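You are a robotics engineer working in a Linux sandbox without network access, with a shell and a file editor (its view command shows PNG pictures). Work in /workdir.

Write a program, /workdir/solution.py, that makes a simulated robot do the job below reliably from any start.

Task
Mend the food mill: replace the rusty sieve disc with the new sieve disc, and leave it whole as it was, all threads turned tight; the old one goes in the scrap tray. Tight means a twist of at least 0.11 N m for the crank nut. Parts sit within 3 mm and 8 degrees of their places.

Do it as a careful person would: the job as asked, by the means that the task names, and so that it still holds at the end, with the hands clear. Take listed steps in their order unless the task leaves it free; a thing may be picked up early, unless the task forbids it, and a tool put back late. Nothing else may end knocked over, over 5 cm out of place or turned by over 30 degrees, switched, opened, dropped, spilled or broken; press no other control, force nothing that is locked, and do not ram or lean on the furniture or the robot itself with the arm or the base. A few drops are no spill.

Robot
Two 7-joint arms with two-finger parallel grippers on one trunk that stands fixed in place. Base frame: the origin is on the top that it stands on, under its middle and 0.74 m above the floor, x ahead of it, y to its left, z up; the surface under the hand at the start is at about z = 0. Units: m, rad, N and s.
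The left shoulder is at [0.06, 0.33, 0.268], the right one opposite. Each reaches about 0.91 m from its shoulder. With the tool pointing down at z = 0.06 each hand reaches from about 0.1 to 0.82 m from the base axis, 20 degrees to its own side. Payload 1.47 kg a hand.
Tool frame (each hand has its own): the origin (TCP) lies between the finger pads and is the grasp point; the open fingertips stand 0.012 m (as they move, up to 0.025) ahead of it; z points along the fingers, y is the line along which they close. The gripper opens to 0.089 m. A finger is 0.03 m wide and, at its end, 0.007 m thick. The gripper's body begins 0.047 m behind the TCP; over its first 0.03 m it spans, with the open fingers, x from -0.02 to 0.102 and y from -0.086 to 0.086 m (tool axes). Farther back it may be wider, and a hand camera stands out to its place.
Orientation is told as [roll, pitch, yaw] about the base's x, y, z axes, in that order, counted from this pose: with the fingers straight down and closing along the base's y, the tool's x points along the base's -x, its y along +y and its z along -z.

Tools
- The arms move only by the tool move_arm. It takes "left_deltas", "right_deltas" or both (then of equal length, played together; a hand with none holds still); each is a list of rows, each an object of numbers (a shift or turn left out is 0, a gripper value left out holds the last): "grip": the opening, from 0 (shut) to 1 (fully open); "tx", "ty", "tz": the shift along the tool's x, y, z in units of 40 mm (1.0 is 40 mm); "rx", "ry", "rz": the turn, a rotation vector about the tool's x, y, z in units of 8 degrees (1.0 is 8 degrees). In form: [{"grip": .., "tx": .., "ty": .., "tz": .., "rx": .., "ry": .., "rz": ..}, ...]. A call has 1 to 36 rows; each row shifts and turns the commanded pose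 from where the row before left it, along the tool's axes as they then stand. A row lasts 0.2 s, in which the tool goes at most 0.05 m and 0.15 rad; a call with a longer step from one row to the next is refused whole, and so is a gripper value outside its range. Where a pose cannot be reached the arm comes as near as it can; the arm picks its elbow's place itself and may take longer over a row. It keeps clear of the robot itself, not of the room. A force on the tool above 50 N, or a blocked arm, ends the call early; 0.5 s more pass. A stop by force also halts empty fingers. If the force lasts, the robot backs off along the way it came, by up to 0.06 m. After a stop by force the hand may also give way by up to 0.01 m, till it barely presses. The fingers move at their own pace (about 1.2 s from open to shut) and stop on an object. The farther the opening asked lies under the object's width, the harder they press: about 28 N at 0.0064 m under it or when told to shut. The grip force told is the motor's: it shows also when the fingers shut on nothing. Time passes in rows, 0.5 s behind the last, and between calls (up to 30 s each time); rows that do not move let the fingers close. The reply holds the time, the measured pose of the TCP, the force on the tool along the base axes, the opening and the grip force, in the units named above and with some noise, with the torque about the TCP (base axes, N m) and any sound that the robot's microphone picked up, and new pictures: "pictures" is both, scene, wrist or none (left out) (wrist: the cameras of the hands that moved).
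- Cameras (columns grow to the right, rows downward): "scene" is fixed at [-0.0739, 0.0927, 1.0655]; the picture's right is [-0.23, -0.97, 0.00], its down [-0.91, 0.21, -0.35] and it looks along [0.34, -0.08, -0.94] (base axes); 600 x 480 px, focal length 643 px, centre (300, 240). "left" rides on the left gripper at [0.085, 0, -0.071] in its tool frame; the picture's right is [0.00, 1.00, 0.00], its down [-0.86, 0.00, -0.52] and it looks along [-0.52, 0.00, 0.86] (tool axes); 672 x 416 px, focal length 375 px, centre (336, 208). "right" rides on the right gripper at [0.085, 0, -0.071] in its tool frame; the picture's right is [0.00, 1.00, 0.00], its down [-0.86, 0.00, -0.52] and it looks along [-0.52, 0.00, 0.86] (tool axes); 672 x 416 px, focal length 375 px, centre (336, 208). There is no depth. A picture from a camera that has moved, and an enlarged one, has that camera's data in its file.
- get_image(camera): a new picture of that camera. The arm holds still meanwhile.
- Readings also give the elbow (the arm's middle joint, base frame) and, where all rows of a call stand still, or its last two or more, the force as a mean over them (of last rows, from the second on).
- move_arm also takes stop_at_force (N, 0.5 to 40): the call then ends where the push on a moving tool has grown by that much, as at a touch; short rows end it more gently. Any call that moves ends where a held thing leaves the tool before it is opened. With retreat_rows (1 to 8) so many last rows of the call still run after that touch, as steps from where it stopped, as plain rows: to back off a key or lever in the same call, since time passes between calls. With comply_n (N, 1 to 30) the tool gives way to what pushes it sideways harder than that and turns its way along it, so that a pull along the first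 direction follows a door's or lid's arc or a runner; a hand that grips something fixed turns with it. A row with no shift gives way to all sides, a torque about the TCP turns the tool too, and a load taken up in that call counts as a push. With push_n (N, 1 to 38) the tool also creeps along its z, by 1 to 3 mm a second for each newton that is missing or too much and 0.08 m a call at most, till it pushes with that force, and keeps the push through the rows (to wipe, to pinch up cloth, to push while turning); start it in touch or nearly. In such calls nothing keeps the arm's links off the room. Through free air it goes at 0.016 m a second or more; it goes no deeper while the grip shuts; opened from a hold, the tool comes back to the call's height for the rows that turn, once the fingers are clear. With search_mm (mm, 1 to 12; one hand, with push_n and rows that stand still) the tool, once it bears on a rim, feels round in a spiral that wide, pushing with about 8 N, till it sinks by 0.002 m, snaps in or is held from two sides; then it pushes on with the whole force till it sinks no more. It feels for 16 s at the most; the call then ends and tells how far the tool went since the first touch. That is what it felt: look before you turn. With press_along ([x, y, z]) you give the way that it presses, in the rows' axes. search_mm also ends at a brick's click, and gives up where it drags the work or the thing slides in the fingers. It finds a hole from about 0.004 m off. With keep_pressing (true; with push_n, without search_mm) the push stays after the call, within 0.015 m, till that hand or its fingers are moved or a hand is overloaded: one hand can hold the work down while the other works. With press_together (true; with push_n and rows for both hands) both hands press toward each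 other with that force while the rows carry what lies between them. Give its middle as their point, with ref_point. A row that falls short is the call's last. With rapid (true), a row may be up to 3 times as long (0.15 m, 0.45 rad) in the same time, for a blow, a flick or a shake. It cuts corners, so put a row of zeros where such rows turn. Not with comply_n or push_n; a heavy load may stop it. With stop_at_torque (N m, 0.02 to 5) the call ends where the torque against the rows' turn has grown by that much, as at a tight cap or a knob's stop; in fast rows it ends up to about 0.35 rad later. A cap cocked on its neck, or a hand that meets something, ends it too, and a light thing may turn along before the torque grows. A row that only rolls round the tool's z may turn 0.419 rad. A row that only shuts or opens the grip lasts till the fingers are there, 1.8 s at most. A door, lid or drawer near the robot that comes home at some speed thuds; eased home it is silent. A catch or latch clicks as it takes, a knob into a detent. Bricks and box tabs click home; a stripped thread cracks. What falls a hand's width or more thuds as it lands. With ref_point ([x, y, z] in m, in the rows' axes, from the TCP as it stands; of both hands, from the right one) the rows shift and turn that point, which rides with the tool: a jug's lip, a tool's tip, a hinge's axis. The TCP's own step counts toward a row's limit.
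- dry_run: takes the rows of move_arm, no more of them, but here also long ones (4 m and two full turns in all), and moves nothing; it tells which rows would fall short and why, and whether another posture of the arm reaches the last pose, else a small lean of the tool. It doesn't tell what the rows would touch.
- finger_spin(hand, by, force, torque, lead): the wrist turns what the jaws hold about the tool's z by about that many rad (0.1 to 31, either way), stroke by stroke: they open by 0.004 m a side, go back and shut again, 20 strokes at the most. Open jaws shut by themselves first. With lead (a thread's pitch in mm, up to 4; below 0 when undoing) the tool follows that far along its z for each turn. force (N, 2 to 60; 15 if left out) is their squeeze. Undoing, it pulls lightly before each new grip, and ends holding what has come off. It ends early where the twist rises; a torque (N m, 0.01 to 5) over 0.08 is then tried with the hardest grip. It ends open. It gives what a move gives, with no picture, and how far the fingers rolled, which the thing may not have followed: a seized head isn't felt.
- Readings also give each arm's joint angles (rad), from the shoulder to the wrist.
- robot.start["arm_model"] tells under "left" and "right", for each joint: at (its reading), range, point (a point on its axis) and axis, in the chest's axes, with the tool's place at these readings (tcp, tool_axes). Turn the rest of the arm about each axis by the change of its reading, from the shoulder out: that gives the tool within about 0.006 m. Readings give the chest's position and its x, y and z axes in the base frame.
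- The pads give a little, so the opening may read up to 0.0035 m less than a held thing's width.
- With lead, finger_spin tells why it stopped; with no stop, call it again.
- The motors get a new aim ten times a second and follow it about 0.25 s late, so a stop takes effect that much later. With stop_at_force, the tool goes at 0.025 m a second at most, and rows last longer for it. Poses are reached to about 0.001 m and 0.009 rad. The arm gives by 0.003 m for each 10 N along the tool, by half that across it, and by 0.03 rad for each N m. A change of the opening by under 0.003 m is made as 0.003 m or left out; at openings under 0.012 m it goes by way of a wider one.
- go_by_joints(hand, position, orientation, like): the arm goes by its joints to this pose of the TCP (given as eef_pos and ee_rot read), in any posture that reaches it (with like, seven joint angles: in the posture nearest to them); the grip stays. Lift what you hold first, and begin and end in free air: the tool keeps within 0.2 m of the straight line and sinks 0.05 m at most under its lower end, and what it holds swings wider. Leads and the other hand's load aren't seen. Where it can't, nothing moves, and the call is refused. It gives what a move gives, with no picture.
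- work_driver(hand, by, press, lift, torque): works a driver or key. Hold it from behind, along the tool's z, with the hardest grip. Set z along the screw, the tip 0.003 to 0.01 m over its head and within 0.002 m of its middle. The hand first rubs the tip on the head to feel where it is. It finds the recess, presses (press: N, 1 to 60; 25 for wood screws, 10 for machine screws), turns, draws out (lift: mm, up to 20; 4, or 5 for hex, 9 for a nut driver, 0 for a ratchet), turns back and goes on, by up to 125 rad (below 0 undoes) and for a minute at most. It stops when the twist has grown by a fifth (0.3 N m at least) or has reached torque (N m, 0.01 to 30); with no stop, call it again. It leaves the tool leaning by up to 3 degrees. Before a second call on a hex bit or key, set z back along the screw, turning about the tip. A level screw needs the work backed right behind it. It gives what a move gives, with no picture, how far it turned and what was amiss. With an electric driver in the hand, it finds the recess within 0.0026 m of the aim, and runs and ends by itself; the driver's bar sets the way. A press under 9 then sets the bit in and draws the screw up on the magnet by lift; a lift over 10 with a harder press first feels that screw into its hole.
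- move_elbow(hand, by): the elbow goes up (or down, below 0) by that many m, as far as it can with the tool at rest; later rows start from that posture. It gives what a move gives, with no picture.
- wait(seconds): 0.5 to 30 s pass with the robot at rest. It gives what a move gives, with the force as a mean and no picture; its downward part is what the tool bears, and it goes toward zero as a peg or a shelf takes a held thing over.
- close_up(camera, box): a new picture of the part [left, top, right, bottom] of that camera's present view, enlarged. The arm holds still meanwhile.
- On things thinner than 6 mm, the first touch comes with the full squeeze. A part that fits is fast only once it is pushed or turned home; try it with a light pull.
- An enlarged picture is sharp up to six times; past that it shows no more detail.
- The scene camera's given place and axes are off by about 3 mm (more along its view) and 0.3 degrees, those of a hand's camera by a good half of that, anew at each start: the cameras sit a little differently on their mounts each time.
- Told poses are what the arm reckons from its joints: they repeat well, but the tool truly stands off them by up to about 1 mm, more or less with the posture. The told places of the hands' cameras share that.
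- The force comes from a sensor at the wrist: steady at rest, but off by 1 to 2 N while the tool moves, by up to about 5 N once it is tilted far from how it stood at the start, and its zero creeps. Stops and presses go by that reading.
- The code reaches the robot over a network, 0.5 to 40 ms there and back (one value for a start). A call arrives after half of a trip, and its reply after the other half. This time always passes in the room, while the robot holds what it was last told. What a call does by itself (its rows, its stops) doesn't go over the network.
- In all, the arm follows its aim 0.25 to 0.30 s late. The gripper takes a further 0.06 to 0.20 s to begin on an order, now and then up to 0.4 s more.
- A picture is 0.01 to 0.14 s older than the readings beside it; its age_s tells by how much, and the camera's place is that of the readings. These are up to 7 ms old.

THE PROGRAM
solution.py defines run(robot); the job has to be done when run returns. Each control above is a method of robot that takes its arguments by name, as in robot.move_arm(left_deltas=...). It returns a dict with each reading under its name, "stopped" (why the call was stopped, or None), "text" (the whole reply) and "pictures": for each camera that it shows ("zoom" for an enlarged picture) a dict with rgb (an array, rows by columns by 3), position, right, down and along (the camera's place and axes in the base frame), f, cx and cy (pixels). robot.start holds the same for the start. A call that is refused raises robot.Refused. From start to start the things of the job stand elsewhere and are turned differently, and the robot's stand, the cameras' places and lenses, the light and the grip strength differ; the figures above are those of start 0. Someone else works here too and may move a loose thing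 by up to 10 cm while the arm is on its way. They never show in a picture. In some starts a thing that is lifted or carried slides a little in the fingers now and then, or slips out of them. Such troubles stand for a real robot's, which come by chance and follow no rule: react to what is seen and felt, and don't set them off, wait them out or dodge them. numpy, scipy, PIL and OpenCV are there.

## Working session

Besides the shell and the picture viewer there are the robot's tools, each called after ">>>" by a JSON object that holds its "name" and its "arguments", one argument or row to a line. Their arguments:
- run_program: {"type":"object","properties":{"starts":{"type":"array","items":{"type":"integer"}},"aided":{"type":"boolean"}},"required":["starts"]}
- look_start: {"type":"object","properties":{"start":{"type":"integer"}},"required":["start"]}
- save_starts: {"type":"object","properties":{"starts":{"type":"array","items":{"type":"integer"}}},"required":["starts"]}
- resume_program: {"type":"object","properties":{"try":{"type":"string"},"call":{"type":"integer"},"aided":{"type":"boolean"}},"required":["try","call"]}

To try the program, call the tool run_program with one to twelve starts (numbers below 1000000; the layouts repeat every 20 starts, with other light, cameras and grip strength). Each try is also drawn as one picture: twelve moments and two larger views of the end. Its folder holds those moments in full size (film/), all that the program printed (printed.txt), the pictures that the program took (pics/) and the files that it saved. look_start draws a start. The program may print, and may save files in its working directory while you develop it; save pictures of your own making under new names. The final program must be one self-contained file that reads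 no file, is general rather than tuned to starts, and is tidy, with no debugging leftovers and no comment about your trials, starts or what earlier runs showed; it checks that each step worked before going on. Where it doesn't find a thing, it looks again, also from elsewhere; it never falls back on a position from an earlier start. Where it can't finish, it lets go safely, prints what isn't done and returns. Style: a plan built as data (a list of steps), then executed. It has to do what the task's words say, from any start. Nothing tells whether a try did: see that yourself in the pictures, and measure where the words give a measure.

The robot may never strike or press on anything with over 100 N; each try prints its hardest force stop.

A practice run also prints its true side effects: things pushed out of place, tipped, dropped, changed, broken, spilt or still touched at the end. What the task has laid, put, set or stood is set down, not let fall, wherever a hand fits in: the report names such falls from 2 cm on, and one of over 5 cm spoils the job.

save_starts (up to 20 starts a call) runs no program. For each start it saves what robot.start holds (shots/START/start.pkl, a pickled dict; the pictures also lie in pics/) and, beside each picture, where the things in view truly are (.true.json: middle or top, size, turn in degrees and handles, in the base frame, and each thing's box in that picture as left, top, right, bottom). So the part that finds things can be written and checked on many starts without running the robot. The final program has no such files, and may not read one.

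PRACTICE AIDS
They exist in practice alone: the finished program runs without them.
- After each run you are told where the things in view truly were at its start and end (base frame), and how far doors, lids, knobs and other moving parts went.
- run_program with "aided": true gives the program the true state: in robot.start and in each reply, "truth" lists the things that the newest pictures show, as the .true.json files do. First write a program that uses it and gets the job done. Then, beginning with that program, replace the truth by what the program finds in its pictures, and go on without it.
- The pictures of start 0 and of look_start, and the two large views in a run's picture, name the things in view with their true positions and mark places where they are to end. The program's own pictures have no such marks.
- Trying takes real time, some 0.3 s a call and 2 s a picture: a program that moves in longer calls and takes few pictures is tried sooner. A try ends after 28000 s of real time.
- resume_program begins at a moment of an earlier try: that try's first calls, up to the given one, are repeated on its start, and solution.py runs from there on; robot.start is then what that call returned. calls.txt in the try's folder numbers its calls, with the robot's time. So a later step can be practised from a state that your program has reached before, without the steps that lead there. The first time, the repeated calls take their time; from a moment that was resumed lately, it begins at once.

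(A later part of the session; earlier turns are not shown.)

```bash
cd /workdir
cat > aided1.py <<'E'
import numpy as np, json
from scipy.spatial.transform import Rotation as Rot
DOWN=np.diag([-1.,1.,-1.])
def wrap(a): return (a+np.pi)%(2*np.pi)-np.pi
def orient(yaw,pitch=0.): return Rot.from_euler('z',yaw).as_matrix()@DOWN@Rot.from_euler('y',pitch).as_matrix()
class Lost(Exception): pass
class Rig:
    def __init__(s,robot): s.r=robot; s.last=robot.start; s.T={}; s.n=0; s.log=[]; s.note(robot.start)
    def note(s,o):
        for t in o.get('truth') or []:
            old=s.T.get(t['name'])
            s.T[t['name']]=t
    def call(s,name,**kw):
        o=getattr(s.r,name)(**kw); s.n+=1
        if 'right_eef_pos' in o: s.last=o
        if o.get('stopped') and 'changed by as much' not in o['stopped']: print('   STOP',s.n,name,s.last['t'],o['stopped'])
        for k in o:
            if 'sound' in k or 'hear' in k: print('   SOUND',s.n,k,o[k])
        s.note(o); return o
class Hand:
    def __init__(s,rig,name):
        s.rig=rig; s.name=name; s.side=1 if name=='left' else -1; s.base=np.array([0.06,0.33*s.side])
    def read(s,k): return s.rig.last[s.name+'_'+k]
    @property
    def p(s): return np.array(s.read('eef_pos'))
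    @property
    def R(s): return Rot.from_euler('xyz',s.read('ee_rot')).as_matrix()@DOWN
    @property
    def yaw(s): y=s.R[:,1]; return np.arctan2(-y[0],y[1])
    @property
    def pitch(s): return -np.arcsin(s.R[2,0])*1.0
    def az(s,p): return np.arctan2(p[1]-s.base[1],p[0]-s.base[0])
    def rows(s,poses):
        p,R=s.p,s.R; out=[]
        for q,Q in poses:
            d=R.T@(q-p)/0.04; r=Rot.from_matrix(R.T@Q).as_rotvec()/np.radians(8)
            out.append(dict(zip(('tx','ty','tz','rx','ry','rz'),map(float,[*d,*r])))); p,R=q,Q
        return out
    def play(s,rows,**kw):
        for i in range(0,len(rows),36):
            o=s.rig.call('move_arm',**{s.name+'_deltas':rows[i:i+36]},**kw)
            if o['stopped']:
                if 'changed by as much' not in o['stopped']: raise Lost(o['stopped'])
                break
        return o
    def line(s,q,yaw=None,pitch=0.,step=0.035,grip=None,**kw):
        q=np.array(q,float); p=s.p; y0=s.yaw; t0=s.pitch
        if yaw is None: yaw=y0
        daz=wrap(s.az(q)-s.az(p)); dy=wrap(yaw-y0); j7=s.read('joint angles')[6]
        dy=min((dy+k*2*np.pi for k in(-1,0,1)),key=lambda d:max(abs(j7+s.side*(d-daz)),2.8)+0.01*abs(d))
        n=max(1,int(np.ceil(max(np.linalg.norm(q-p)/step,np.hypot(dy,pitch-t0)/0.13))))
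        r0,r1=np.linalg.norm(p[:2]-s.base),np.linalg.norm(q[:2]-s.base); poses=[]
        for t in np.arange(1,n+1)/n:
            x=p+(q-p)*t; v=x[:2]-s.base; r=np.linalg.norm(v); m=min(0.27,r0+(r1-r0)*t)
            if r<m: x[:2]=s.base+v*m/r
            poses.append((x,orient(y0+dy*t,t0+(pitch-t0)*t)))
        rows=s.rows(poses)
        if grip is not None: rows[0]['grip']=min(1.,grip/0.0888)
        if not kw: rows+=[{'tx':0.}]*3
        o=s.play(rows,**kw)
        if not kw and np.linalg.norm(s.p-q)>0.004: print('   SHORT',s.name,q.round(3),s.p,s.read('joint angles'))
        return o
    def travel(s,q,yaw,z=0.19,pitch=0.,grip=None):
        p=s.p
        if p[2]<z-0.005: s.line([p[0],p[1],z],pitch=s.pitch,step=0.02)
        s.line([q[0],q[1],max(z,q[2])],yaw,pitch,grip=grip)
        if q[2]<z: s.line(q,yaw,pitch)
    def grip(s,w): s.play([{'grip':min(1.,w/0.0888)}]); return s.read('opening')
    def natural(s,q,yaw):
        az=s.az(q); j7=wrap(np.pi+s.side*(yaw-az))
        s.rig.call('go_by_joints',hand=s.name,position=list(map(float,q)),orientation=[0,0,float(wrap(yaw))],like=[float(-s.side*az),-0.5,0,2.4,0,1.3,float(j7)])
    def easy(s,q,k=1.57): return s.az(q)+s.side*k
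    def rest(s):
        p=s.p
        if p[2]<0.25: s.line([p[0],p[1],0.25],step=0.025)
        q=[0.06+0.32*np.cos(1.0),s.side*(0.33+0.32*np.sin(1.0)),0.36]
        s.line(q,s.easy(q))
    def look(s,tag):
        o=s.rig.call('get_image',camera=s.name)
        s.rig.log.append(dict(n=s.rig.n,tag=tag,hand=s.name,p=s.read('eef_pos'),rot=s.read('ee_rot'),open=s.read('opening'),truth=o.get('truth'),pos=list(map(float,o['pictures'][s.name]['position']))))
        return o
def run(robot):
    rig=Rig(robot)
    try: job(rig)
    except Lost as e:
        print('LOST',e)
        rig.call('wait',seconds=1.); rig.call('get_image',camera='scene');rig.call('get_image',camera='right');rig.call('get_image',camera='left')
        for k,t in rig.T.items(): print('   ',k,t.get('centre'),t.get('tilt'))
    json.dump(rig.log,open('log.json','w'))
def job(rig):
    L,R=Hand(rig,'left'),Hand(rig,'right'); T=rig.T
    def cen(n): return np.array(T[n]['centre'])
    def yaw(n): return np.radians(T[n]['yaw'])
    def u(a): return np.array([np.cos(a),np.sin(a),0])
    def axis(n):
        p=cen(n).copy(); a=yaw(n)
        if n=='mill crank': p-=0.0317*u(a)
        if n=='mill paddle': p-=0.009*u(a)
        if n=='food mill bowl': p+=0.0513*u(a)-0.0085*u(a+np.pi/2)
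        p[2]=0; return p
    Z=np.array([0,0,1.]); B='food mill bowl'
    for h in (L,R):
        for k,(q,y) in enumerate((([0.38,0.3*h.side,0.42],0.),([0.33,0.22*h.side,0.42],h.side*1.0))):
            h.line(q,y,pitch=0.45); h.look('survey')
        if h is L: h.rest()
    def st(tag,*names):
        print(tag,round(rig.last['t']),'|'.join(f"{n} {axis(n)[:2].round(4)} z{cen(n)[2]} y{T[n]['yaw']} t{T[n]['tilt']}" for n in names))
    st('start',B,'sieve disc','scrap tray')
    def calib(h):
        for k,z in ((0.6,0.24),(2.2,0.17),(3.9,0.22)):
            c=axis(B); h.travel(c+z*Z,h.easy(c,k),z=0.17,grip=0.06); h.look('mill')
    calib(R)
    spots=[]
    def spot():
        c=axis(B); best=None
        for x in np.arange(0.1,0.6,0.01):
            for y in np.arange(-0.6,0.2,0.01):
                p=np.array([x,y,0]); r=np.linalg.norm(p[:2]-R.base)
                if not 0.29<r<0.55 or np.linalg.norm(p)<0.25: continue
                if min(np.linalg.norm(p-c+k*u(yaw(B))) for k in (0,0.1))<0.21: continue
                if np.linalg.norm(p-axis('sieve disc'))<0.15 or np.linalg.norm(p-axis('scrap tray'))<0.18: continue
                if any(np.linalg.norm(p-s)<0.14 for s in spots): continue
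                a=yaw('leaflet'); d=p-axis('leaflet'); e=np.hypot(max(abs(d@u(a))-0.21,0),max(abs(d@u(a+np.pi/2))-0.0965,0))
                if e<0.11: continue
                cost=np.linalg.norm(p-c)
                if best is None or cost<best[0]: best=(cost,p)
        spots.append(best[1]); return best[1]
    def rel(h,n,tag):
        h.look(tag); print('   in hand',tag,n,(h.R.T@(cen(n)-h.p)*1000).round(1),'yaw',round(np.degrees(wrap(yaw(n)-h.yaw))),'tilt',T[n]['tilt'],'open',h.read('opening'))
    def park(h,n,q,z,y=None,pitch=0.):
        y=h.easy(q) if y is None else y
        rel(h,n,'lifted')
        h.travel(q+(z+0.03)*Z,y,pitch=pitch); rel(h,n,'arrived')
        h.line(q+(z-0.02)*Z,y,pitch,step=0.003,stop_at_force=3)
        h.grip(0.05); h.line(q+0.14*Z,y); h.look('parked'); st('parked',n)
    c=axis(B); R.travel(c+0.17*Z,R.easy(c,1.0),z=0.17,grip=0.05); R.look('nut'); c=axis(B); st('nut',B,'crank nut')
    R.line(c+0.136*Z,step=0.01)
    for k in range(3):
        o=rig.call('finger_spin',hand='right',by=-20.,force=30,lead=-1.25,torque=0.4)
        if o['stopped']: break
    R.line(R.p+0.04*Z,step=0.01); park(R,'crank nut',spot(),0.028)
    R.travel(c+0.17*Z,yaw(B),grip=0.055); R.look('crank'); st('crank',B,'mill crank')
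    c=axis(B); a=yaw('mill crank'); tl=np.radians(T['mill crank']['tilt'])
    R.line(c+0.002*u(a)+0.122*Z,a,step=0.01); R.grip(0); R.line(R.p+0.06*Z,step=0.006)
    q=spot(); park(R,'mill crank',q,0.028,y=R.az(q)-0.8,pitch=-tl)
    R.travel(c+0.17*Z,R.easy(c),grip=0.045); R.look('paddle'); st('paddle',B,'mill paddle'); c=axis(B)
    R.line(c+0.1*Z,step=0.01); R.grip(0); R.line(c+0.195*Z,step=0.006)
    park(R,'mill paddle',spot(),0.064)
    R.rest(); calib(L)
    c=axis(B); L.travel(c+0.17*Z,L.easy(c,0.8),z=0.17,grip=0.04); L.look('rusty'); c=axis(B); st('rusty',B)
    L.line(c+0.08*Z,step=0.015); L.line(c+0.065*Z,step=0.002,stop_at_force=2); print('   touch',L.p); L.grip(0); L.line(c+0.18*Z,step=0.006)
    rel(L,'rusty sieve disc','lifted'); q=axis('scrap tray'); L.travel(q+0.12*Z,L.easy(q),z=0.18); rel(L,'rusty sieve disc','tray'); q=axis('scrap tray'); st('tray','scrap tray')
    L.line(q+0.075*Z); rel(L,'rusty sieve disc','tray low')
    L.line(q+0.02*Z,step=0.003,stop_at_force=3); L.grip(0.04); L.line(q+0.18*Z); L.look('in tray'); st('in tray','rusty sieve disc')
    def pick(h,n,z,y=None,w=0.05):
        for k in range(3):
            q=axis(n); yy=h.easy(q) if y is None else yaw(n)
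            h.travel(q+(z+0.07)*Z,yy,grip=w) if k==0 else h.line(q+(z+0.07)*Z,yy)
            h.look('pick '+n); st('pick',n)
            if np.linalg.norm(axis(n)-q)<0.003: break
        q=axis(n); h.line(q+z*Z,step=0.015); h.look('at '+n); st('at',n); h.grip(0); h.line(q+(z+0.05)*Z,step=0.01); rel(h,n,'lifted')
    def fit(h,n,y,z0,z1):
        c=axis(B); h.travel(c+0.19*Z,y); rel(h,n,'over post')
        for k in range(3):
            tgt=h.p+axis(B)-axis(n); tgt[2]=z0; h.line(tgt); rel(h,n,'aim')
            tgt[2]=z1; o=h.line(tgt,step=0.002,stop_at_force=4); rel(h,n,'down'); st('down',B,n)
            if h.p[2]<z1+0.0075: break
            h.line(h.p+0.008*Z)
    q=axis('sieve disc'); h=R if np.linalg.norm(q[:2]-R.base)>0.18 else L
    if h is R: L.rest()
    pick(h,'sieve disc',0.035,w=0.045); fit(h,'sieve disc',h.easy(c),0.16,0.074); h.grip(0.04); h.line(h.p+0.12*Z,step=0.015); h.look('disc in')
    if h is L: L.rest(); R.travel(c+0.25*Z,R.easy(c))
    R.natural(c+0.27*Z,R.easy(c))
    pick(R,'mill paddle',0.064,w=0.045); fit(R,'mill paddle',R.yaw+yaw(B)-yaw('mill paddle'),0.175,0.095); R.grip(0.04); R.line(axis(B)+0.17*Z,yaw(B),step=0.015); R.look('paddle in')
    R.line(axis(B)+0.123*Z,step=0.01); R.grip(0); R.grip(0.035); R.line(axis(B)+0.17*Z); R.look('paddle in'); st('squared',B,'mill paddle')
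    pick(R,'mill crank',0.028,y=1,w=0.055); fit(R,'mill crank',R.yaw+yaw('mill paddle')-yaw('mill crank'),0.152,0.117); R.grip(0.05); R.line(axis(B)+0.17*Z,step=0.015); R.look('crank in'); st('crank in',B,'mill crank')
    pick(R,'crank nut',0.028); fit(R,'crank nut',R.easy(c,3.),0.155,0.14)
    for k in range(4):
        o=rig.call('finger_spin',hand='right',by=20.,force=30,lead=1.25,torque=0.16)
        if o['stopped']: break
    R.line(axis(B)+0.17*Z,step=0.015); R.look('done'); st('done',B,'mill paddle','mill crank','crank nut'); print(R.read('joint angles'))
E
python3 - <<'E'
import numpy as np,sys
sys.path.insert(0,'/workdir')
from aided1 import *
R=orient(0.3,0.45); print(R[2,0], R[:,2])
# camera axis with pitch
print(orient(0,0.45)@np.array([-0.52,0,0.86]))
E
cp aided1.py solution.py
```

```text
0.4349655341112302 [-0.41553845 -0.1285411  -0.9004471 ]
[ 0.09416213  0.         -1.00056659]
```

```bash
cd /workdir; sed -i 's/return -np.arcsin(s.R\[2,0\])\*1.0/return np.arcsin(s.R[2,0])/' aided1.py; cp aided1.py solution.py
```

```text
(no output)
```

>>> {"name": "run_program", "arguments": {
  "starts": [2],
  "aided": true
}}

```text
start 2: the program ran to its end; ended at 631 s after 173 calls; force stops 0; side effects: none; picture: runs/011_start2/film.png
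truly, at the start (base frame, m): food mill bowl middle [0.318, -0.039, 0.059], turned -91.0 degrees; sieve disc middle [0.332, -0.313, 0.01], turned 16.0 degrees; mill paddle middle [0.309, -0.098, 0.07], turned -91.0 degrees; mill crank middle [0.309, -0.122, 0.11], turned -91.0 degrees; crank nut middle [0.309, -0.09, 0.117], turned -91.0 degrees; rusty sieve disc middle [0.309, -0.09, 0.042], turned -91.0 degrees; scrap tray inside top [0.25, 0.32, 0.004], turned -90.0 degrees; leaflet middle [0.592, -0.04, 0.133], turned -96.0 degrees; scrap tray middle [0.25, 0.32, 0.01], turned -90.0 degrees
truly, at the end (base frame, m): food mill bowl middle [0.321, -0.048, 0.059], turned -99.0 degrees; sieve disc middle [0.306, -0.098, 0.042], turned 53.0 degrees; mill paddle middle [0.304, -0.105, 0.07], turned -100.0 degrees; mill crank middle [0.3, -0.128, 0.11], turned -100.0 degrees; crank nut middle [0.306, -0.097, 0.117], turned 169.0 degrees; rusty sieve disc middle [0.251, 0.32, 0.014], turned 9.0 degrees; scrap tray inside top [0.25, 0.32, 0.004], turned -90.0 degrees; leaflet middle [0.592, -0.04, 0.133], turned -96.0 degrees
d lifted sieve disc [ 0.2  0.4 25.5] yaw 102 tilt 0 open 0.0211
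   in hand over post sieve disc [-0.2  1.  25.1] yaw 103 tilt 0 open 0.0211
   in hand aim sieve disc [-0.1  0.4 25.4] yaw 103 tilt 0 open 0.0211
   in hand down sieve disc [-0.3  0.4 24.9] yaw 103 tilt 1 open 0.0211
down 379 food mill bowl [ 0.3067 -0.097 ] z0.059 y-92.0 t0|sieve disc [ 0.307 -0.098] z0.049 y57.0 t1
pick 390 mill paddle [ 0.597  -0.4829] z0.034 y-153.0 t0
pick 392 mill paddle [ 0.597  -0.4829] z0.034 y-153.0 t0
at 394 mill paddle [ 0.597  -0.4829] z0.034 y-153.0 t0
   in hand lifted mill paddle [-5.6 -5.9 29.6] yaw -47 tilt 0 open 0.0218
   in hand over post mill paddle [-6.3 -5.3 30.3] yaw -47 tilt 0 open 0.0218
   in hand aim mill paddle [-6.1 -6.  30.4] yaw -47 tilt 0 open 0.0218
   in hand down mill paddle [-6.2 -6.5 29.9] yaw -47 tilt 0 open 0.0218
down 414 food mill bowl [ 0.3067 -0.097 ] z0.059 y-92.0 t0|mill paddle [ 0.3063 -0.097 ] z0.07 y-92.0 t0
squared 424 food mill bowl [ 0.3067 -0.097 ] z0.059 y-92.0 t0|mill paddle [ 0.3063 -0.097 ] z0.07 y-92.0 t0
pick 431 mill crank [ 0.3721 -0.4656] z0.017 y-68.0 t0
at 433 mill crank [ 0.3721 -0.4656] z0.017 y-68.0 t0
   in hand lifted mill crank [-32.3  -0.1  11.3] yaw -1 tilt 0 open 0.0329
   in hand over post mill crank [-31.    0.2  11.3] yaw -1 tilt 0 open 0.0329
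   in hand aim mill crank [-31.5  -0.5  10.8] yaw -1 tilt 1 open 0.0329
   in hand down mill crank [-30.3   0.1  11.2] yaw -1 tilt 0 open 0.0329
down 449 food mill bowl [ 0.3067 -0.097 ] z0.059 y-92.0 t0|mill crank [ 0.3071 -0.0963] z0.111 y-92.0 t0
crank in 452 food mill bowl [ 0.3067 -0.097 ] z0.059 y-92.0 t0|mill crank [ 0.3061 -0.0993] z0.107 y-92.0 t10
pick 458 crank nut [ 0.481 -0.352] z0.009 y-161.0 t0
at 460 crank nut [ 0.481 -0.352] z0.009 y-161.0 t0
   in hand lifted crank nut [-0.6  1.1 19.4] yaw -68 tilt 0 open 0.0278
   in hand over post crank nut [ 0.5 -0.2 19.5] yaw -68 tilt 0 open 0.0278
   in hand aim crank nut [ 0.6  0.2 18.8] yaw -68 tilt 0 open 0.0278
   in hand down crank nut [ 0.2  0.  18.8] yaw -68 tilt 0 open 0.0278
down 473 food mill bowl [ 0.3067 -0.097 ] z0.059 y-92.0 t0|crank nut [ 0.306 -0.097] z0.125 y164.0 t0
   STOP 171 finger_spin 629.3 the twist at the wrist rose to the torque asked for
done 631 food mill bowl [ 0.3046 -0.0973] z0.059 y-99.0 t0|mill paddle [ 0.3056 -0.0961] z0.07 y-100.0 t0|mill crank [ 0.3055 -0.0968] z0.11 y-100.0 t1|crank nut [ 0.306 -0.097] z0.117 y169.0 t0
[0.066, -0.476, 0.663, 2.576, 0.346, 0.981, 1.672]
```

```bash
cd /workdir; d=$(ls -d runs/* | tail -1); cat $d/printed.txt | cut -c1-200 | head -40
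```

```text
start 14 food mill bowl [ 0.3086 -0.0901] z0.059 y-91.0 t0|sieve disc [ 0.332 -0.313] z0.01 y16.0 t0|scrap tray [0.25 0.32] z0.01 y-90.0 t0
nut 31 food mill bowl [ 0.3086 -0.0901] z0.059 y-91.0 t0|crank nut [ 0.309 -0.09 ] z0.117 y-91.0 t0
   STOP 21 finger_spin 227.1 it has come off its thread and is still held
   in hand lifted crank nut [-1.6 -0.3 17.9] yaw -68 tilt 1 open 0.0278
   in hand arrived crank nut [-1.5  1.1 17.1] yaw -68 tilt 1 open 0.0278
parked 243 crank nut [ 0.481 -0.352] z0.009 y-161.0 t0
crank 249 food mill bowl [ 0.3058 -0.0968] z0.059 y-93.0 t0|mill crank [ 0.306  -0.0993] z0.103 y-90.0 t21
   in hand lifted mill crank [-32.5  -0.3  17.7] yaw 0 tilt 21 open 0.0329
   in hand arrived mill crank [-33.3  -0.3  17.9] yaw 0 tilt 1 open 0.0329
parked 269 mill crank [ 0.3721 -0.4656] z0.017 y-68.0 t0
paddle 276 food mill bowl [ 0.3058 -0.0968] z0.059 y-93.0 t0|mill paddle [ 0.306 -0.096] z0.07 y-90.0 t0
   in hand lifted mill paddle [-6.5 -5.7 30.2] yaw -44 tilt 0 open 0.0218
   in hand arrived mill paddle [-7.2 -5.3 29.5] yaw -44 tilt 1 open 0.0218
parked 296 mill paddle [ 0.5101 -0.4901] z0.034 y-154.0 t0
rusty 322 food mill bowl [ 0.3067 -0.097 ] z0.059 y-92.0 t0
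   touch [ 0.3062 -0.0964  0.072 ]
   in hand lifted rusty sieve disc [-0.3 -0.  30.3] yaw -79 tilt 0 open 0.0215
   in hand tray rusty sieve disc [-0.2  0.4 30. ] yaw -79 tilt 0 open 0.0215
tray 338 scrap tray [0.25 0.32] z0.01 y-90.0 t0
   in hand tray low rusty sieve disc [-0.4  0.  29.9] yaw -79 tilt 0 open 0.0215
in tray 347 rusty sieve disc [0.251 0.32 ] z0.014 y9.0 t0
pick 356 sieve disc [ 0.332 -0.313] z0.01 y16.0 t0
at 359 sieve disc [ 0.332 -0.313] z0.01 y16.0 t0
   in hand lifted sieve disc [ 0.2  0.4 25.5] yaw 102 tilt 0 open 0.0211
   in hand over post sieve disc [-0.2  1.  25.1] yaw 103 tilt 0 open 0.0211
   in hand aim sieve disc [-0.1  0.4 25.4] yaw 103 tilt 0 open 0.0211
   in hand down sieve disc [-0.3  0.4 24.9] yaw 103 tilt 1 open 0.0211
down 379 food mill bowl [ 0.3067 -0.097 ] z0.059 y-92.0 t0|sieve disc [ 0.307 -0.098] z0.049 y57.0 t1
pick 390 mill paddle [ 0.597  -0.4829] z0.034 y-153.0 t0
pick 392 mill paddle [ 0.597  -0.4829] z0.034 y-153.0 t0
at 394 mill paddle [ 0.597  -0.4829] z0.034 y-153.0 t0
   in hand lifted mill paddle [-5.6 -5.9 29.6] yaw -47 tilt 0 open 0.0218
   in hand over post mill paddle [-6.3 -5.3 30.3] yaw -47 tilt 0 open 0.0218
   in hand aim mill paddle [-6.1 -6.  30.4] yaw -47 tilt 0 open 0.0218
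   in hand down mill paddle [-6.2 -6.5 29.9] yaw -47 tilt 0 open 0.0218
down 414 food mill bowl [ 0.3067 -0.097 ] z0.059 y-92.0 t0|mill paddle [ 0.3063 -0.097 ] z0.07 y-92.0 t0
squared 424 food mill bowl [ 0.3067 -0.097 ] z0.059 y-92.0 t0|mill paddle [ 0.3063 -0.097 ] z0.07 y-92.0 t0
pick 431 mill crank [ 0.3721 -0.4656] z0.017 y-68.0 t0
at 433 mill crank [ 0.3721 -0.4656] z0.017 y-68.0 t0
   in hand lifted mill crank [-32.3  -0.1  11.3] yaw -1 tilt 0 open 0.0329
```

```bash
cd /workdir; ls runs; d=runs/011_start2; ls $d; ls -l --time-style=full-iso $d/pics | awk '{print $7,$9}' | grep png | cut -c1-8,19- | tr '\n' ' '; echo; grep -n finger_spin $d/calls.txt
```

```text
002_start12
003_start9
004_start9
005_start9
006_start9
007_start9
008_start9
009_start9
010_start16
011_start2
calls.txt
film
film.png
log.json
pics
printed.txt
solution.py
00:00:00 000_left.png 00:00:00 000_right.png 00:00:00 000_scene.png 00:00:00 002_left.png 00:00:00 005_left.png 00:00:00 009_right.png 00:00:00 011_right.png 00:00:00 014_right.png 00:00:00 016_right.png 00:00:00 019_right.png 00:00:00 022_right.png 00:00:00 031_right.png 00:00:00 034_right.png 00:00:00 039_right.png 00:00:00 043_right.png 00:00:00 048_right.png 00:00:00 052_right.png 00:00:00 057_right.png 00:00:00 061_right.png 00:00:00 066_right.png 00:00:00 069_right.png 00:00:00 073_right.png 00:00:00 078_left.png 00:00:00 080_left.png 00:00:00 082_left.png 00:00:00 085_left.png 00:00:00 090_left.png 00:00:00 093_left.png 00:00:00 096_left.png 00:00:00 100_left.png 00:00:00 105_right.png 00:00:00 108_right.png 00:00:00 111_right.png 00:00:00 114_right.png 00:00:00 116_right.png 00:00:00 120_right.png 00:00:00 123_right.png 00:00:00 127_right.png 00:00:00 129_right.png 00:00:00 131_right.png 00:00:00 134_right.png 00:00:00 138_right.png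 00:00:00 140_right.png 00:00:00 143_right.png 00:00:00 146_right.png 00:00:00 152_right.png 00:00:00 156_right.png 00:00:00 158_right.png 00:00:00 161_right.png 00:00:00 164_right.png 00:00:00 167_right.png 00:00:00 169_right.png 00:00:00 172_right.png 00:00:00 176_right.png 00:00:00 178_right.png 00:00:00 181_right.png 00:00:00 185_right.png 00:00:00 187_right.png 00:00:00 189_right.png 00:00:00 196_right.png 
19:19 100.2 s finger_spin
20:20 164.1 s finger_spin
21:21 227.1 s finger_spin
169:169 538.9 s finger_spin
170:170 603.8 s finger_spin
171:171 629.3 s finger_spin
```

```bash
cd /workdir
python3 - <<'E'
s=open('aided1.py').read()
s=s[:s.index('def job(rig):')]
open('mot1.py','w').write(s)
E
cat mot1.py > solution.py; cat >> solution.py <<'E'
def job(rig):
    L,R=Hand(rig,'left'),Hand(rig,'right'); T=rig.T; Z=np.array([0,0,1.])
    def st(tag):
        print(tag,rig.last['t'],R.p,'yaw',round(np.degrees(R.yaw),1),'F',R.read('force'),'Tq',R.read('wrist_torque'),'o',R.read('opening'),'j7',R.read('joint angles')[6],'|'.join(f"{T[n]['centre']} y{T[n]['yaw']}" for n in('food mill bowl','crank nut','mill crank')))
    def turn(a,lead=0.00125,rate=0.4,tail=0,**kw):
        n=int(np.ceil(abs(a)/rate)); rows=[{'rz':a/n/np.radians(8),'tz':lead*a/n/2/np.pi/0.04}]*n+[{'tx':0.}]*tail
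        return rig.call('move_arm',right_deltas=rows,**kw)
    L.rest()
    c=np.array(T['crank nut']['centre']); c[2]=0
    R.line(c+0.25*Z,R.easy(c,0.7),grip=0.05); R.line(c+0.136*Z,step=0.02); R.look('a')
    st('open'); R.grip(0); st('shut')
    for k in range(8): turn(-np.radians(4),tail=2); st('undo')
    for k in range(12):
        turn(np.radians(4),tail=2); st('do')
        if abs(R.read('wrist_torque')[2])>0.27: break
    for k in range(3): turn(-np.radians(1),tail=2); st('back')
    R.look('a')
    for k in range(3):
        try: turn(-4.6)
        except robot_ref[0] as e: print(e); turn(-4.6,lead=0)
        st('stroke'); R.grip(0.04); turn(4.6,lead=0); R.grip(0); st('regrip')
    R.look('a')
    for k in range(4):
        R.grip(0.04); turn(-4.6,lead=0); R.grip(0); st('regrip')
        o=turn(4.6,stop_at_torque=0.06); st('stroke')
        if o['stopped']: break
    R.look('a'); st('end')
robot_ref=[]
_run=run
def run(robot): robot_ref.append(robot.Refused); _run(robot)
E
```

```text
(no output)
```

>>> {"name": "run_program", "arguments": {
  "starts": [3,5,19],
  "aided": true
}}

```text
start 3: the program ran to its end; ended at 90 s after 55 calls; force stops 0; side effects: mill nut is still touched; picture: runs/012_start3/film.png
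truly, at the start (base frame, m): food mill bowl middle [0.247, -0.044, 0.059], turned -110.0 degrees; sieve disc middle [0.303, -0.353, 0.01], turned -136.0 degrees; mill paddle middle [0.219, -0.097, 0.07], turned -110.0 degrees; mill crank middle [0.211, -0.119, 0.11], turned -110.0 degrees; crank nut middle [0.222, -0.089, 0.117], turned -110.0 degrees; rusty sieve disc middle [0.222, -0.089, 0.042], turned -110.0 degrees; leaflet middle [0.608, -0.1, 0.133], turned -75.0 degrees; scrap tray middle [0.3, 0.27, 0.01], turned -90.0 degrees
truly, at the end (base frame, m): food mill bowl middle [0.244, -0.041, 0.059], turned -106.0 degrees; sieve disc middle [0.303, -0.353, 0.01], turned -136.0 degrees; mill paddle middle [0.219, -0.095, 0.07], turned -110.0 degrees; mill crank middle [0.211, -0.117, 0.11], turned -111.0 degrees; crank nut middle [0.222, -0.088, 0.117], turned -99.0 degrees; rusty sieve disc middle [0.221, -0.087, 0.042], turned -106.0 degrees; leaflet middle [0.608, -0.1, 0.133], turned -75.0 degrees; scrap tray middle [0.3, 0.27, 0.01], turned -90.0 degrees
3] yaw -148.8 F [1.7, -2.5, 0.5] Tq [-0.01, -0.08, -0.01] o 0.0288 j7 1.213 [0.246, -0.043, 0.059] y-108.0|[0.222, -0.089, 0.117] y3.0|[0.213, -0.12, 0.11] y-106.0
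stroke 48.9 [ 0.2223 -0.0896  0.1383] yaw 115.3 F [-0.1, -3.4, 0.9] Tq [-0.04, 0.0, -0.01] o 0.0285 j7 -3.067 [0.245, -0.042, 0.059] y-107.0|[0.222, -0.089, 0.118] y-92.0|[0.213, -0.12, 0.109] y-105.0
regrip 54.1 [ 0.2225 -0.0886  0.1381] yaw -148.8 F [-0.2, -0.1, 0.3] Tq [-0.03, -0.04, -0.02] o 0.0293 j7 1.204 [0.245, -0.042, 0.059] y-107.0|[0.222, -0.089, 0.118] y-92.0|[0.213, -0.12, 0.109] y-105.0
stroke 57.4 [ 0.2222 -0.089   0.1394] yaw 115.1 F [0.4, -3.7, 0.5] Tq [-0.02, -0.04, -0.01] o 0.0293 j7 -3.065 [0.244, -0.041, 0.059] y-106.0|[0.222, -0.089, 0.119] y173.0|[0.212, -0.12, 0.109] y-105.0
regrip 62.8 [ 0.2223 -0.0888  0.1401] yaw -148.4 F [-0.7, 0.4, 0.2] Tq [0.02, -0.03, 0.0] o 0.0295 j7 1.183 [0.244, -0.041, 0.059] y-106.0|[0.222, -0.089, 0.119] y173.0|[0.213, -0.12, 0.109] y-105.0
regrip 68.7 [ 0.2218 -0.0889  0.1399] yaw 115.1 F [-0.4, 0.9, 0.3] Tq [-0.05, -0.02, 0.0] o 0.0293 j7 -3.061 [0.244, -0.041, 0.059] y-106.0|[0.222, -0.089, 0.119] y173.0|[0.212, -0.12, 0.109] y-105.0
stroke 73.7 [ 0.2222 -0.0884  0.1389] yaw -148.7 F [-0.1, 0.0, 0.3] Tq [-0.01, -0.04, 0.01] o 0.028 j7 1.192 [0.244, -0.041, 0.059] y-106.0|[0.222, -0.089, 0.118] y-83.0|[0.212, -0.119, 0.109] y-109.0
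regrip 79.4 [ 0.2219 -0.0891  0.1381] yaw 115.1 F [-1.4, -0.6, 0.2] Tq [-0.02, -0.02, 0.02] o 0.0285 j7 -3.067 [0.244, -0.041, 0.059] y-106.0|[0.222, -0.089, 0.118] y-83.0|[0.212, -0.119, 0.109] y-109.0
stroke 82.7 [ 0.2223 -0.0882  0.1372] yaw -148.5 F [-0.3, 0.0, 0.1] Tq [-0.08, -0.04, 0.01] o 0.028 j7 1.197 [0.244, -0.041, 0.059] y-106.0|[0.222, -0.088, 0.117] y11.0|[0.212, -0.118, 0.11] y-110.0
regrip 88.3 [ 0.2222 -0.0888  0.1375] yaw 114.9 F [-0.1, -0.1, 0.2] Tq [0.04, 0.0, 0.0] o 0.0293 j7 -3.063 [0.244, -0.041, 0.059] y-106.0|[0.222, -0.088, 0.117] y11.0|[0.212, -0.118, 0.11] y-110.0
   STOP 54 move_arm 90.4 stopped in row 6 (right hand): the torque grew by the amount asked; the commanded pose is now the measured one
stroke 90.4 [ 0.2217 -0.0878  0.1371] yaw 13.4 F [1.0, 0.0, 0.7] Tq [-0.04, 0.01, -0.14] o 0.0275 j7 -1.421 [0.244, -0.041, 0.059] y-106.0|[0.222, -0.088, 0.117] y-99.0|[0.211, -0.117, 0.11] y-111.0
end 90.4 [ 0.2217 -0.0878  0.1371] yaw 13.4 F [1.0, 0.0, 0.7] Tq [-0.04, 0.01, -0.14] o 0.0275 j7 -1.421 [0.244, -0.041, 0.059] y-106.0|[0.222, -0.088, 0.117] y-99.0|[0.211, -0.117, 0.11] y-111.0

start 5: the program ran to its end; ended at 87 s after 50 calls; force stops 0; side effects: mill nut is still touched; picture: runs/012_start5/film.png
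truly, at the start (base frame, m): food mill bowl middle [0.38, -0.017, 0.059], turned -60.0 degrees; mill paddle middle [0.402, -0.074, 0.07], turned -60.0 degrees; mill crank middle [0.414, -0.094, 0.11], turned -60.0 degrees; crank nut middle [0.398, -0.066, 0.117], turned -60.0 degrees; rusty sieve disc middle [0.398, -0.066, 0.042], turned -60.0 degrees; scrap tray inside top [0.3, 0.27, 0.004], turned -90.0 degrees; leaflet middle [0.668, -0.004, 0.133], turned -89.0 degrees; scrap tray middle [0.3, 0.27, 0.01], turned -90.0 degrees
truly, at the end (base frame, m): food mill bowl middle [0.379, -0.017, 0.059], turned -61.0 degrees; sieve disc middle [0.197, -0.311, 0.01], turned 17.0 degrees; mill paddle middle [0.4, -0.074, 0.07], turned -62.0 degrees; mill crank middle [0.411, -0.094, 0.11], turned -61.0 degrees; crank nut middle [0.396, -0.066, 0.117], turned -52.0 degrees; rusty sieve disc middle [0.396, -0.066, 0.042], turned -61.0 degrees; scrap tray inside top [0.3, 0.27, 0.004], turned -90.0 degrees; leaflet middle [0.668, -0.004, 0.133], turned -89.0 degrees; scrap tray middle [0.3, 0.27, 0.01], turned -90.0 degrees
3968 -0.0648  0.1369] yaw -176.9 F [-1.0, 2.9, 0.2] Tq [0.07, 0.01, 0.01] o 0.0279 j7 1.473 [0.376, -0.017, 0.059] y-59.0|[0.396, -0.065, 0.117] y23.0|[0.413, -0.092, 0.11] y-57.0
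stroke 44.0 [ 0.3978 -0.0672  0.1378] yaw 86.9 F [0.2, -1.8, -0.1] Tq [0.04, -0.06, -0.02] o 0.0279 j7 -3.065 [0.378, -0.019, 0.059] y-58.0|[0.398, -0.067, 0.118] y-73.0|[0.416, -0.094, 0.109] y-54.0
regrip 49.3 [ 0.3969 -0.0669  0.1376] yaw -176.6 F [-0.6, -2.5, 0.6] Tq [-0.01, 0.04, -0.01] o 0.0293 j7 1.491 [0.378, -0.019, 0.059] y-58.0|[0.398, -0.067, 0.118] y-72.0|[0.416, -0.094, 0.109] y-54.0
stroke 53.1 [ 0.3969 -0.0662  0.1385] yaw 86.7 F [0.2, -0.2, -2.9] Tq [0.06, -0.01, 0.02] o 0.0288 j7 -3.056 [0.377, -0.019, 0.059] y-59.0|[0.397, -0.067, 0.119] y-169.0|[0.414, -0.095, 0.109] y-55.0
regrip 59.2 [ 0.3977 -0.0668  0.139 ] yaw -176.8 F [0.0, -2.3, 0.3] Tq [-0.06, 0.02, 0.0] o 0.0297 j7 1.489 [0.377, -0.019, 0.059] y-59.0|[0.397, -0.067, 0.119] y-169.0|[0.414, -0.095, 0.109] y-55.0
regrip 64.8 [ 0.3971 -0.0662  0.1384] yaw 86.9 F [-2.5, -0.4, 0.7] Tq [0.04, 0.09, 0.01] o 0.0288 j7 -3.063 [0.377, -0.019, 0.059] y-59.0|[0.397, -0.067, 0.119] y-169.0|[0.414, -0.095, 0.109] y-55.0
stroke 69.7 [ 0.3962 -0.0664  0.1378] yaw -176.9 F [-1.1, -2.5, 0.5] Tq [0.0, 0.09, 0.04] o 0.0288 j7 1.489 [0.377, -0.019, 0.059] y-59.0|[0.396, -0.067, 0.118] y-71.0|[0.413, -0.094, 0.109] y-59.0
regrip 75.2 [ 0.3969 -0.066   0.1383] yaw 87.0 F [-1.7, 0.0, 0.1] Tq [-0.02, 0.11, 0.01] o 0.0279 j7 -3.063 [0.377, -0.019, 0.059] y-59.0|[0.396, -0.067, 0.118] y-71.0|[0.413, -0.094, 0.109] y-59.0
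stroke 80.2 [ 0.3961 -0.0661  0.1374] yaw -176.5 F [-3.2, -0.1, 2.9] Tq [-0.08, -0.03, 0.03] o 0.0279 j7 1.494 [0.377, -0.018, 0.059] y-59.0|[0.396, -0.066, 0.117] y25.0|[0.412, -0.093, 0.11] y-60.0
regrip 85.9 [ 0.3968 -0.066   0.1363] yaw 87.0 F [-1.5, 0.1, 0.3] Tq [0.02, 0.08, 0.04] o 0.0284 j7 -3.065 [0.377, -0.018, 0.059] y-59.0|[0.396, -0.066, 0.117] y25.0|[0.412, -0.093, 0.11] y-60.0
   STOP 49 move_arm 87.4 stopped in row 5 (right hand): the torque grew by the amount asked; the commanded pose is now the measured one
stroke 87.4 [ 0.3967 -0.066   0.136 ] yaw 15.5 F [-0.5, 0.7, 0.1] Tq [-0.03, -0.01, -0.14] o 0.0275 j7 -1.827 [0.379, -0.017, 0.059] y-61.0|[0.396, -0.066, 0.117] y-52.0|[0.411, -0.094, 0.11] y-61.0
end 87.4 [ 0.3967 -0.066   0.136 ] yaw 15.5 F [-0.5, 0.7, 0.1] Tq [-0.03, -0.01, -0.14] o 0.0275 j7 -1.827 [0.379, -0.017, 0.059] y-61.0|[0.396, -0.066, 0.117] y-52.0|[0.411, -0.094, 0.11] y-61.0

start 19: the program ran to its end; ended at 84 s after 47 calls; force stops 0; side effects: mill nut is still touched; picture: runs/012_start19/film.png
truly, at the start (base frame, m): food mill bowl middle [0.212, -0.048, 0.059], turned -103.0 degrees; sieve disc middle [0.37, -0.336, 0.01], turned -23.0 degrees; mill paddle middle [0.189, -0.105, 0.07], turned -103.0 degrees; mill crank middle [0.185, -0.128, 0.11], turned -103.0 degrees; crank nut middle [0.192, -0.096, 0.117], turned -103.0 degrees; rusty sieve disc middle [0.192, -0.096, 0.042], turned -103.0 degrees; scrap tray inside top [0.25, 0.22, 0.004], turned -90.0 degrees; leaflet middle [0.535, -0.016, 0.133], turned -88.0 degrees
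truly, at the end (base frame, m): food mill bowl middle [0.197, -0.043, 0.059], turned -90.0 degrees; sieve disc middle [0.37, -0.336, 0.01], turned -23.0 degrees; mill paddle middle [0.188, -0.103, 0.07], turned -92.0 degrees; mill crank middle [0.188, -0.127, 0.109], turned -91.0 degrees; crank nut middle [0.189, -0.095, 0.118], turned -44.0 degrees; rusty sieve disc middle [0.189, -0.094, 0.042], turned -90.0 degrees; scrap tray inside top [0.25, 0.22, 0.004], turned -90.0 degrees; scrap tray middle [0.25, 0.22, 0.01], turned -90.0 degrees; leaflet middle [0.535, -0.016, 0.133], turned -88.0 degrees
6 -0.0959  0.1359] yaw 9.0 F [0.0, -0.1, 0.2] Tq [0.03, 0.01, 0.07] o 0.0276 j7 -2.244 [0.212, -0.048, 0.059] y-104.0|[0.192, -0.096, 0.117] y-104.0|[0.184, -0.127, 0.111] y-105.0
back 46.6 [ 0.1916 -0.0959  0.1359] yaw 9.7 F [-0.2, -0.1, 0.1] Tq [0.02, 0.01, -0.19] o 0.0276 j7 -2.255 [0.212, -0.048, 0.059] y-104.0|[0.192, -0.096, 0.117] y-103.0|[0.184, -0.127, 0.111] y-105.0
back 47.8 [ 0.1916 -0.0959  0.1359] yaw 10.9 F [-0.2, -0.1, 0.2] Tq [0.01, -0.01, -0.17] o 0.0276 j7 -2.274 [0.212, -0.048, 0.059] y-104.0|[0.192, -0.096, 0.117] y-102.0|[0.184, -0.127, 0.111] y-104.0
stroke 50.0 [ 0.19   -0.0956  0.1364] yaw 121.0 F [1.3, -3.2, -0.5] Tq [0.06, 0.1, -0.01] o 0.0276 j7 -3.067 [0.198, -0.044, 0.059] y-90.0|[0.19, -0.095, 0.117] y8.0|[0.19, -0.127, 0.11] y-88.0
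regrip 55.6 [ 0.1901 -0.0944  0.1372] yaw -142.7 F [0.2, 0.0, 0.0] Tq [-0.01, 0.02, -0.02] o 0.0288 j7 1.117 [0.198, -0.044, 0.059] y-90.0|[0.19, -0.095, 0.117] y8.0|[0.19, -0.127, 0.11] y-88.0
stroke 58.9 [ 0.1907 -0.0955  0.1384] yaw 120.8 F [1.3, -3.7, 1.1] Tq [0.03, 0.04, -0.01] o 0.0281 j7 -3.063 [0.198, -0.044, 0.059] y-89.0|[0.191, -0.096, 0.118] y-83.0|[0.191, -0.128, 0.109] y-88.0
regrip 64.5 [ 0.1905 -0.096   0.1385] yaw -143.1 F [1.8, -2.2, 0.5] Tq [-0.07, 0.01, -0.01] o 0.0288 j7 1.112 [0.198, -0.044, 0.059] y-89.0|[0.191, -0.096, 0.118] y-83.0|[0.191, -0.128, 0.109] y-88.0
stroke 67.8 [ 0.1905 -0.0961  0.1397] yaw 120.6 F [2.2, -1.4, 0.2] Tq [0.04, 0.12, 0.02] o 0.0281 j7 -3.061 [0.198, -0.045, 0.059] y-88.0|[0.191, -0.097, 0.119] y-173.0|[0.191, -0.129, 0.109] y-88.0
regrip 73.3 [ 0.1909 -0.0961  0.1397] yaw -142.9 F [2.5, -3.2, 0.4] Tq [-0.06, 0.0, 0.01] o 0.0288 j7 1.098 [0.198, -0.045, 0.059] y-89.0|[0.191, -0.096, 0.119] y-173.0|[0.191, -0.129, 0.109] y-88.0
regrip 79.7 [ 0.1899 -0.0946  0.1397] yaw 121.0 F [0.2, 0.2, -0.1] Tq [0.01, 0.04, 0.01] o 0.0281 j7 -3.067 [0.198, -0.045, 0.059] y-89.0|[0.191, -0.096, 0.119] y-172.0|[0.191, -0.129, 0.109] y-88.0
   STOP 46 move_arm 84.2 stopped in row 12 (right hand): the torque grew by the amount asked; the commanded pose is now the measured one
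stroke 84.2 [ 0.1884 -0.0963  0.1391] yaw -111.2 F [2.0, -3.5, 1.0] Tq [-0.01, -0.05, -0.02] o 0.0281 j7 0.616 [0.197, -0.043, 0.059] y-90.0|[0.189, -0.095, 0.118] y-44.0|[0.188, -0.127, 0.109] y-91.0
end 84.2 [ 0.1884 -0.0963  0.1391] yaw -111.2 F [2.0, -3.5, 1.0] Tq [-0.01, -0.05, -0.02] o 0.0281 j7 0.616 [0.197, -0.043, 0.059] y-90.0|[0.189, -0.095, 0.118] y-44.0|[0.188, -0.127, 0.109] y-91.0
```

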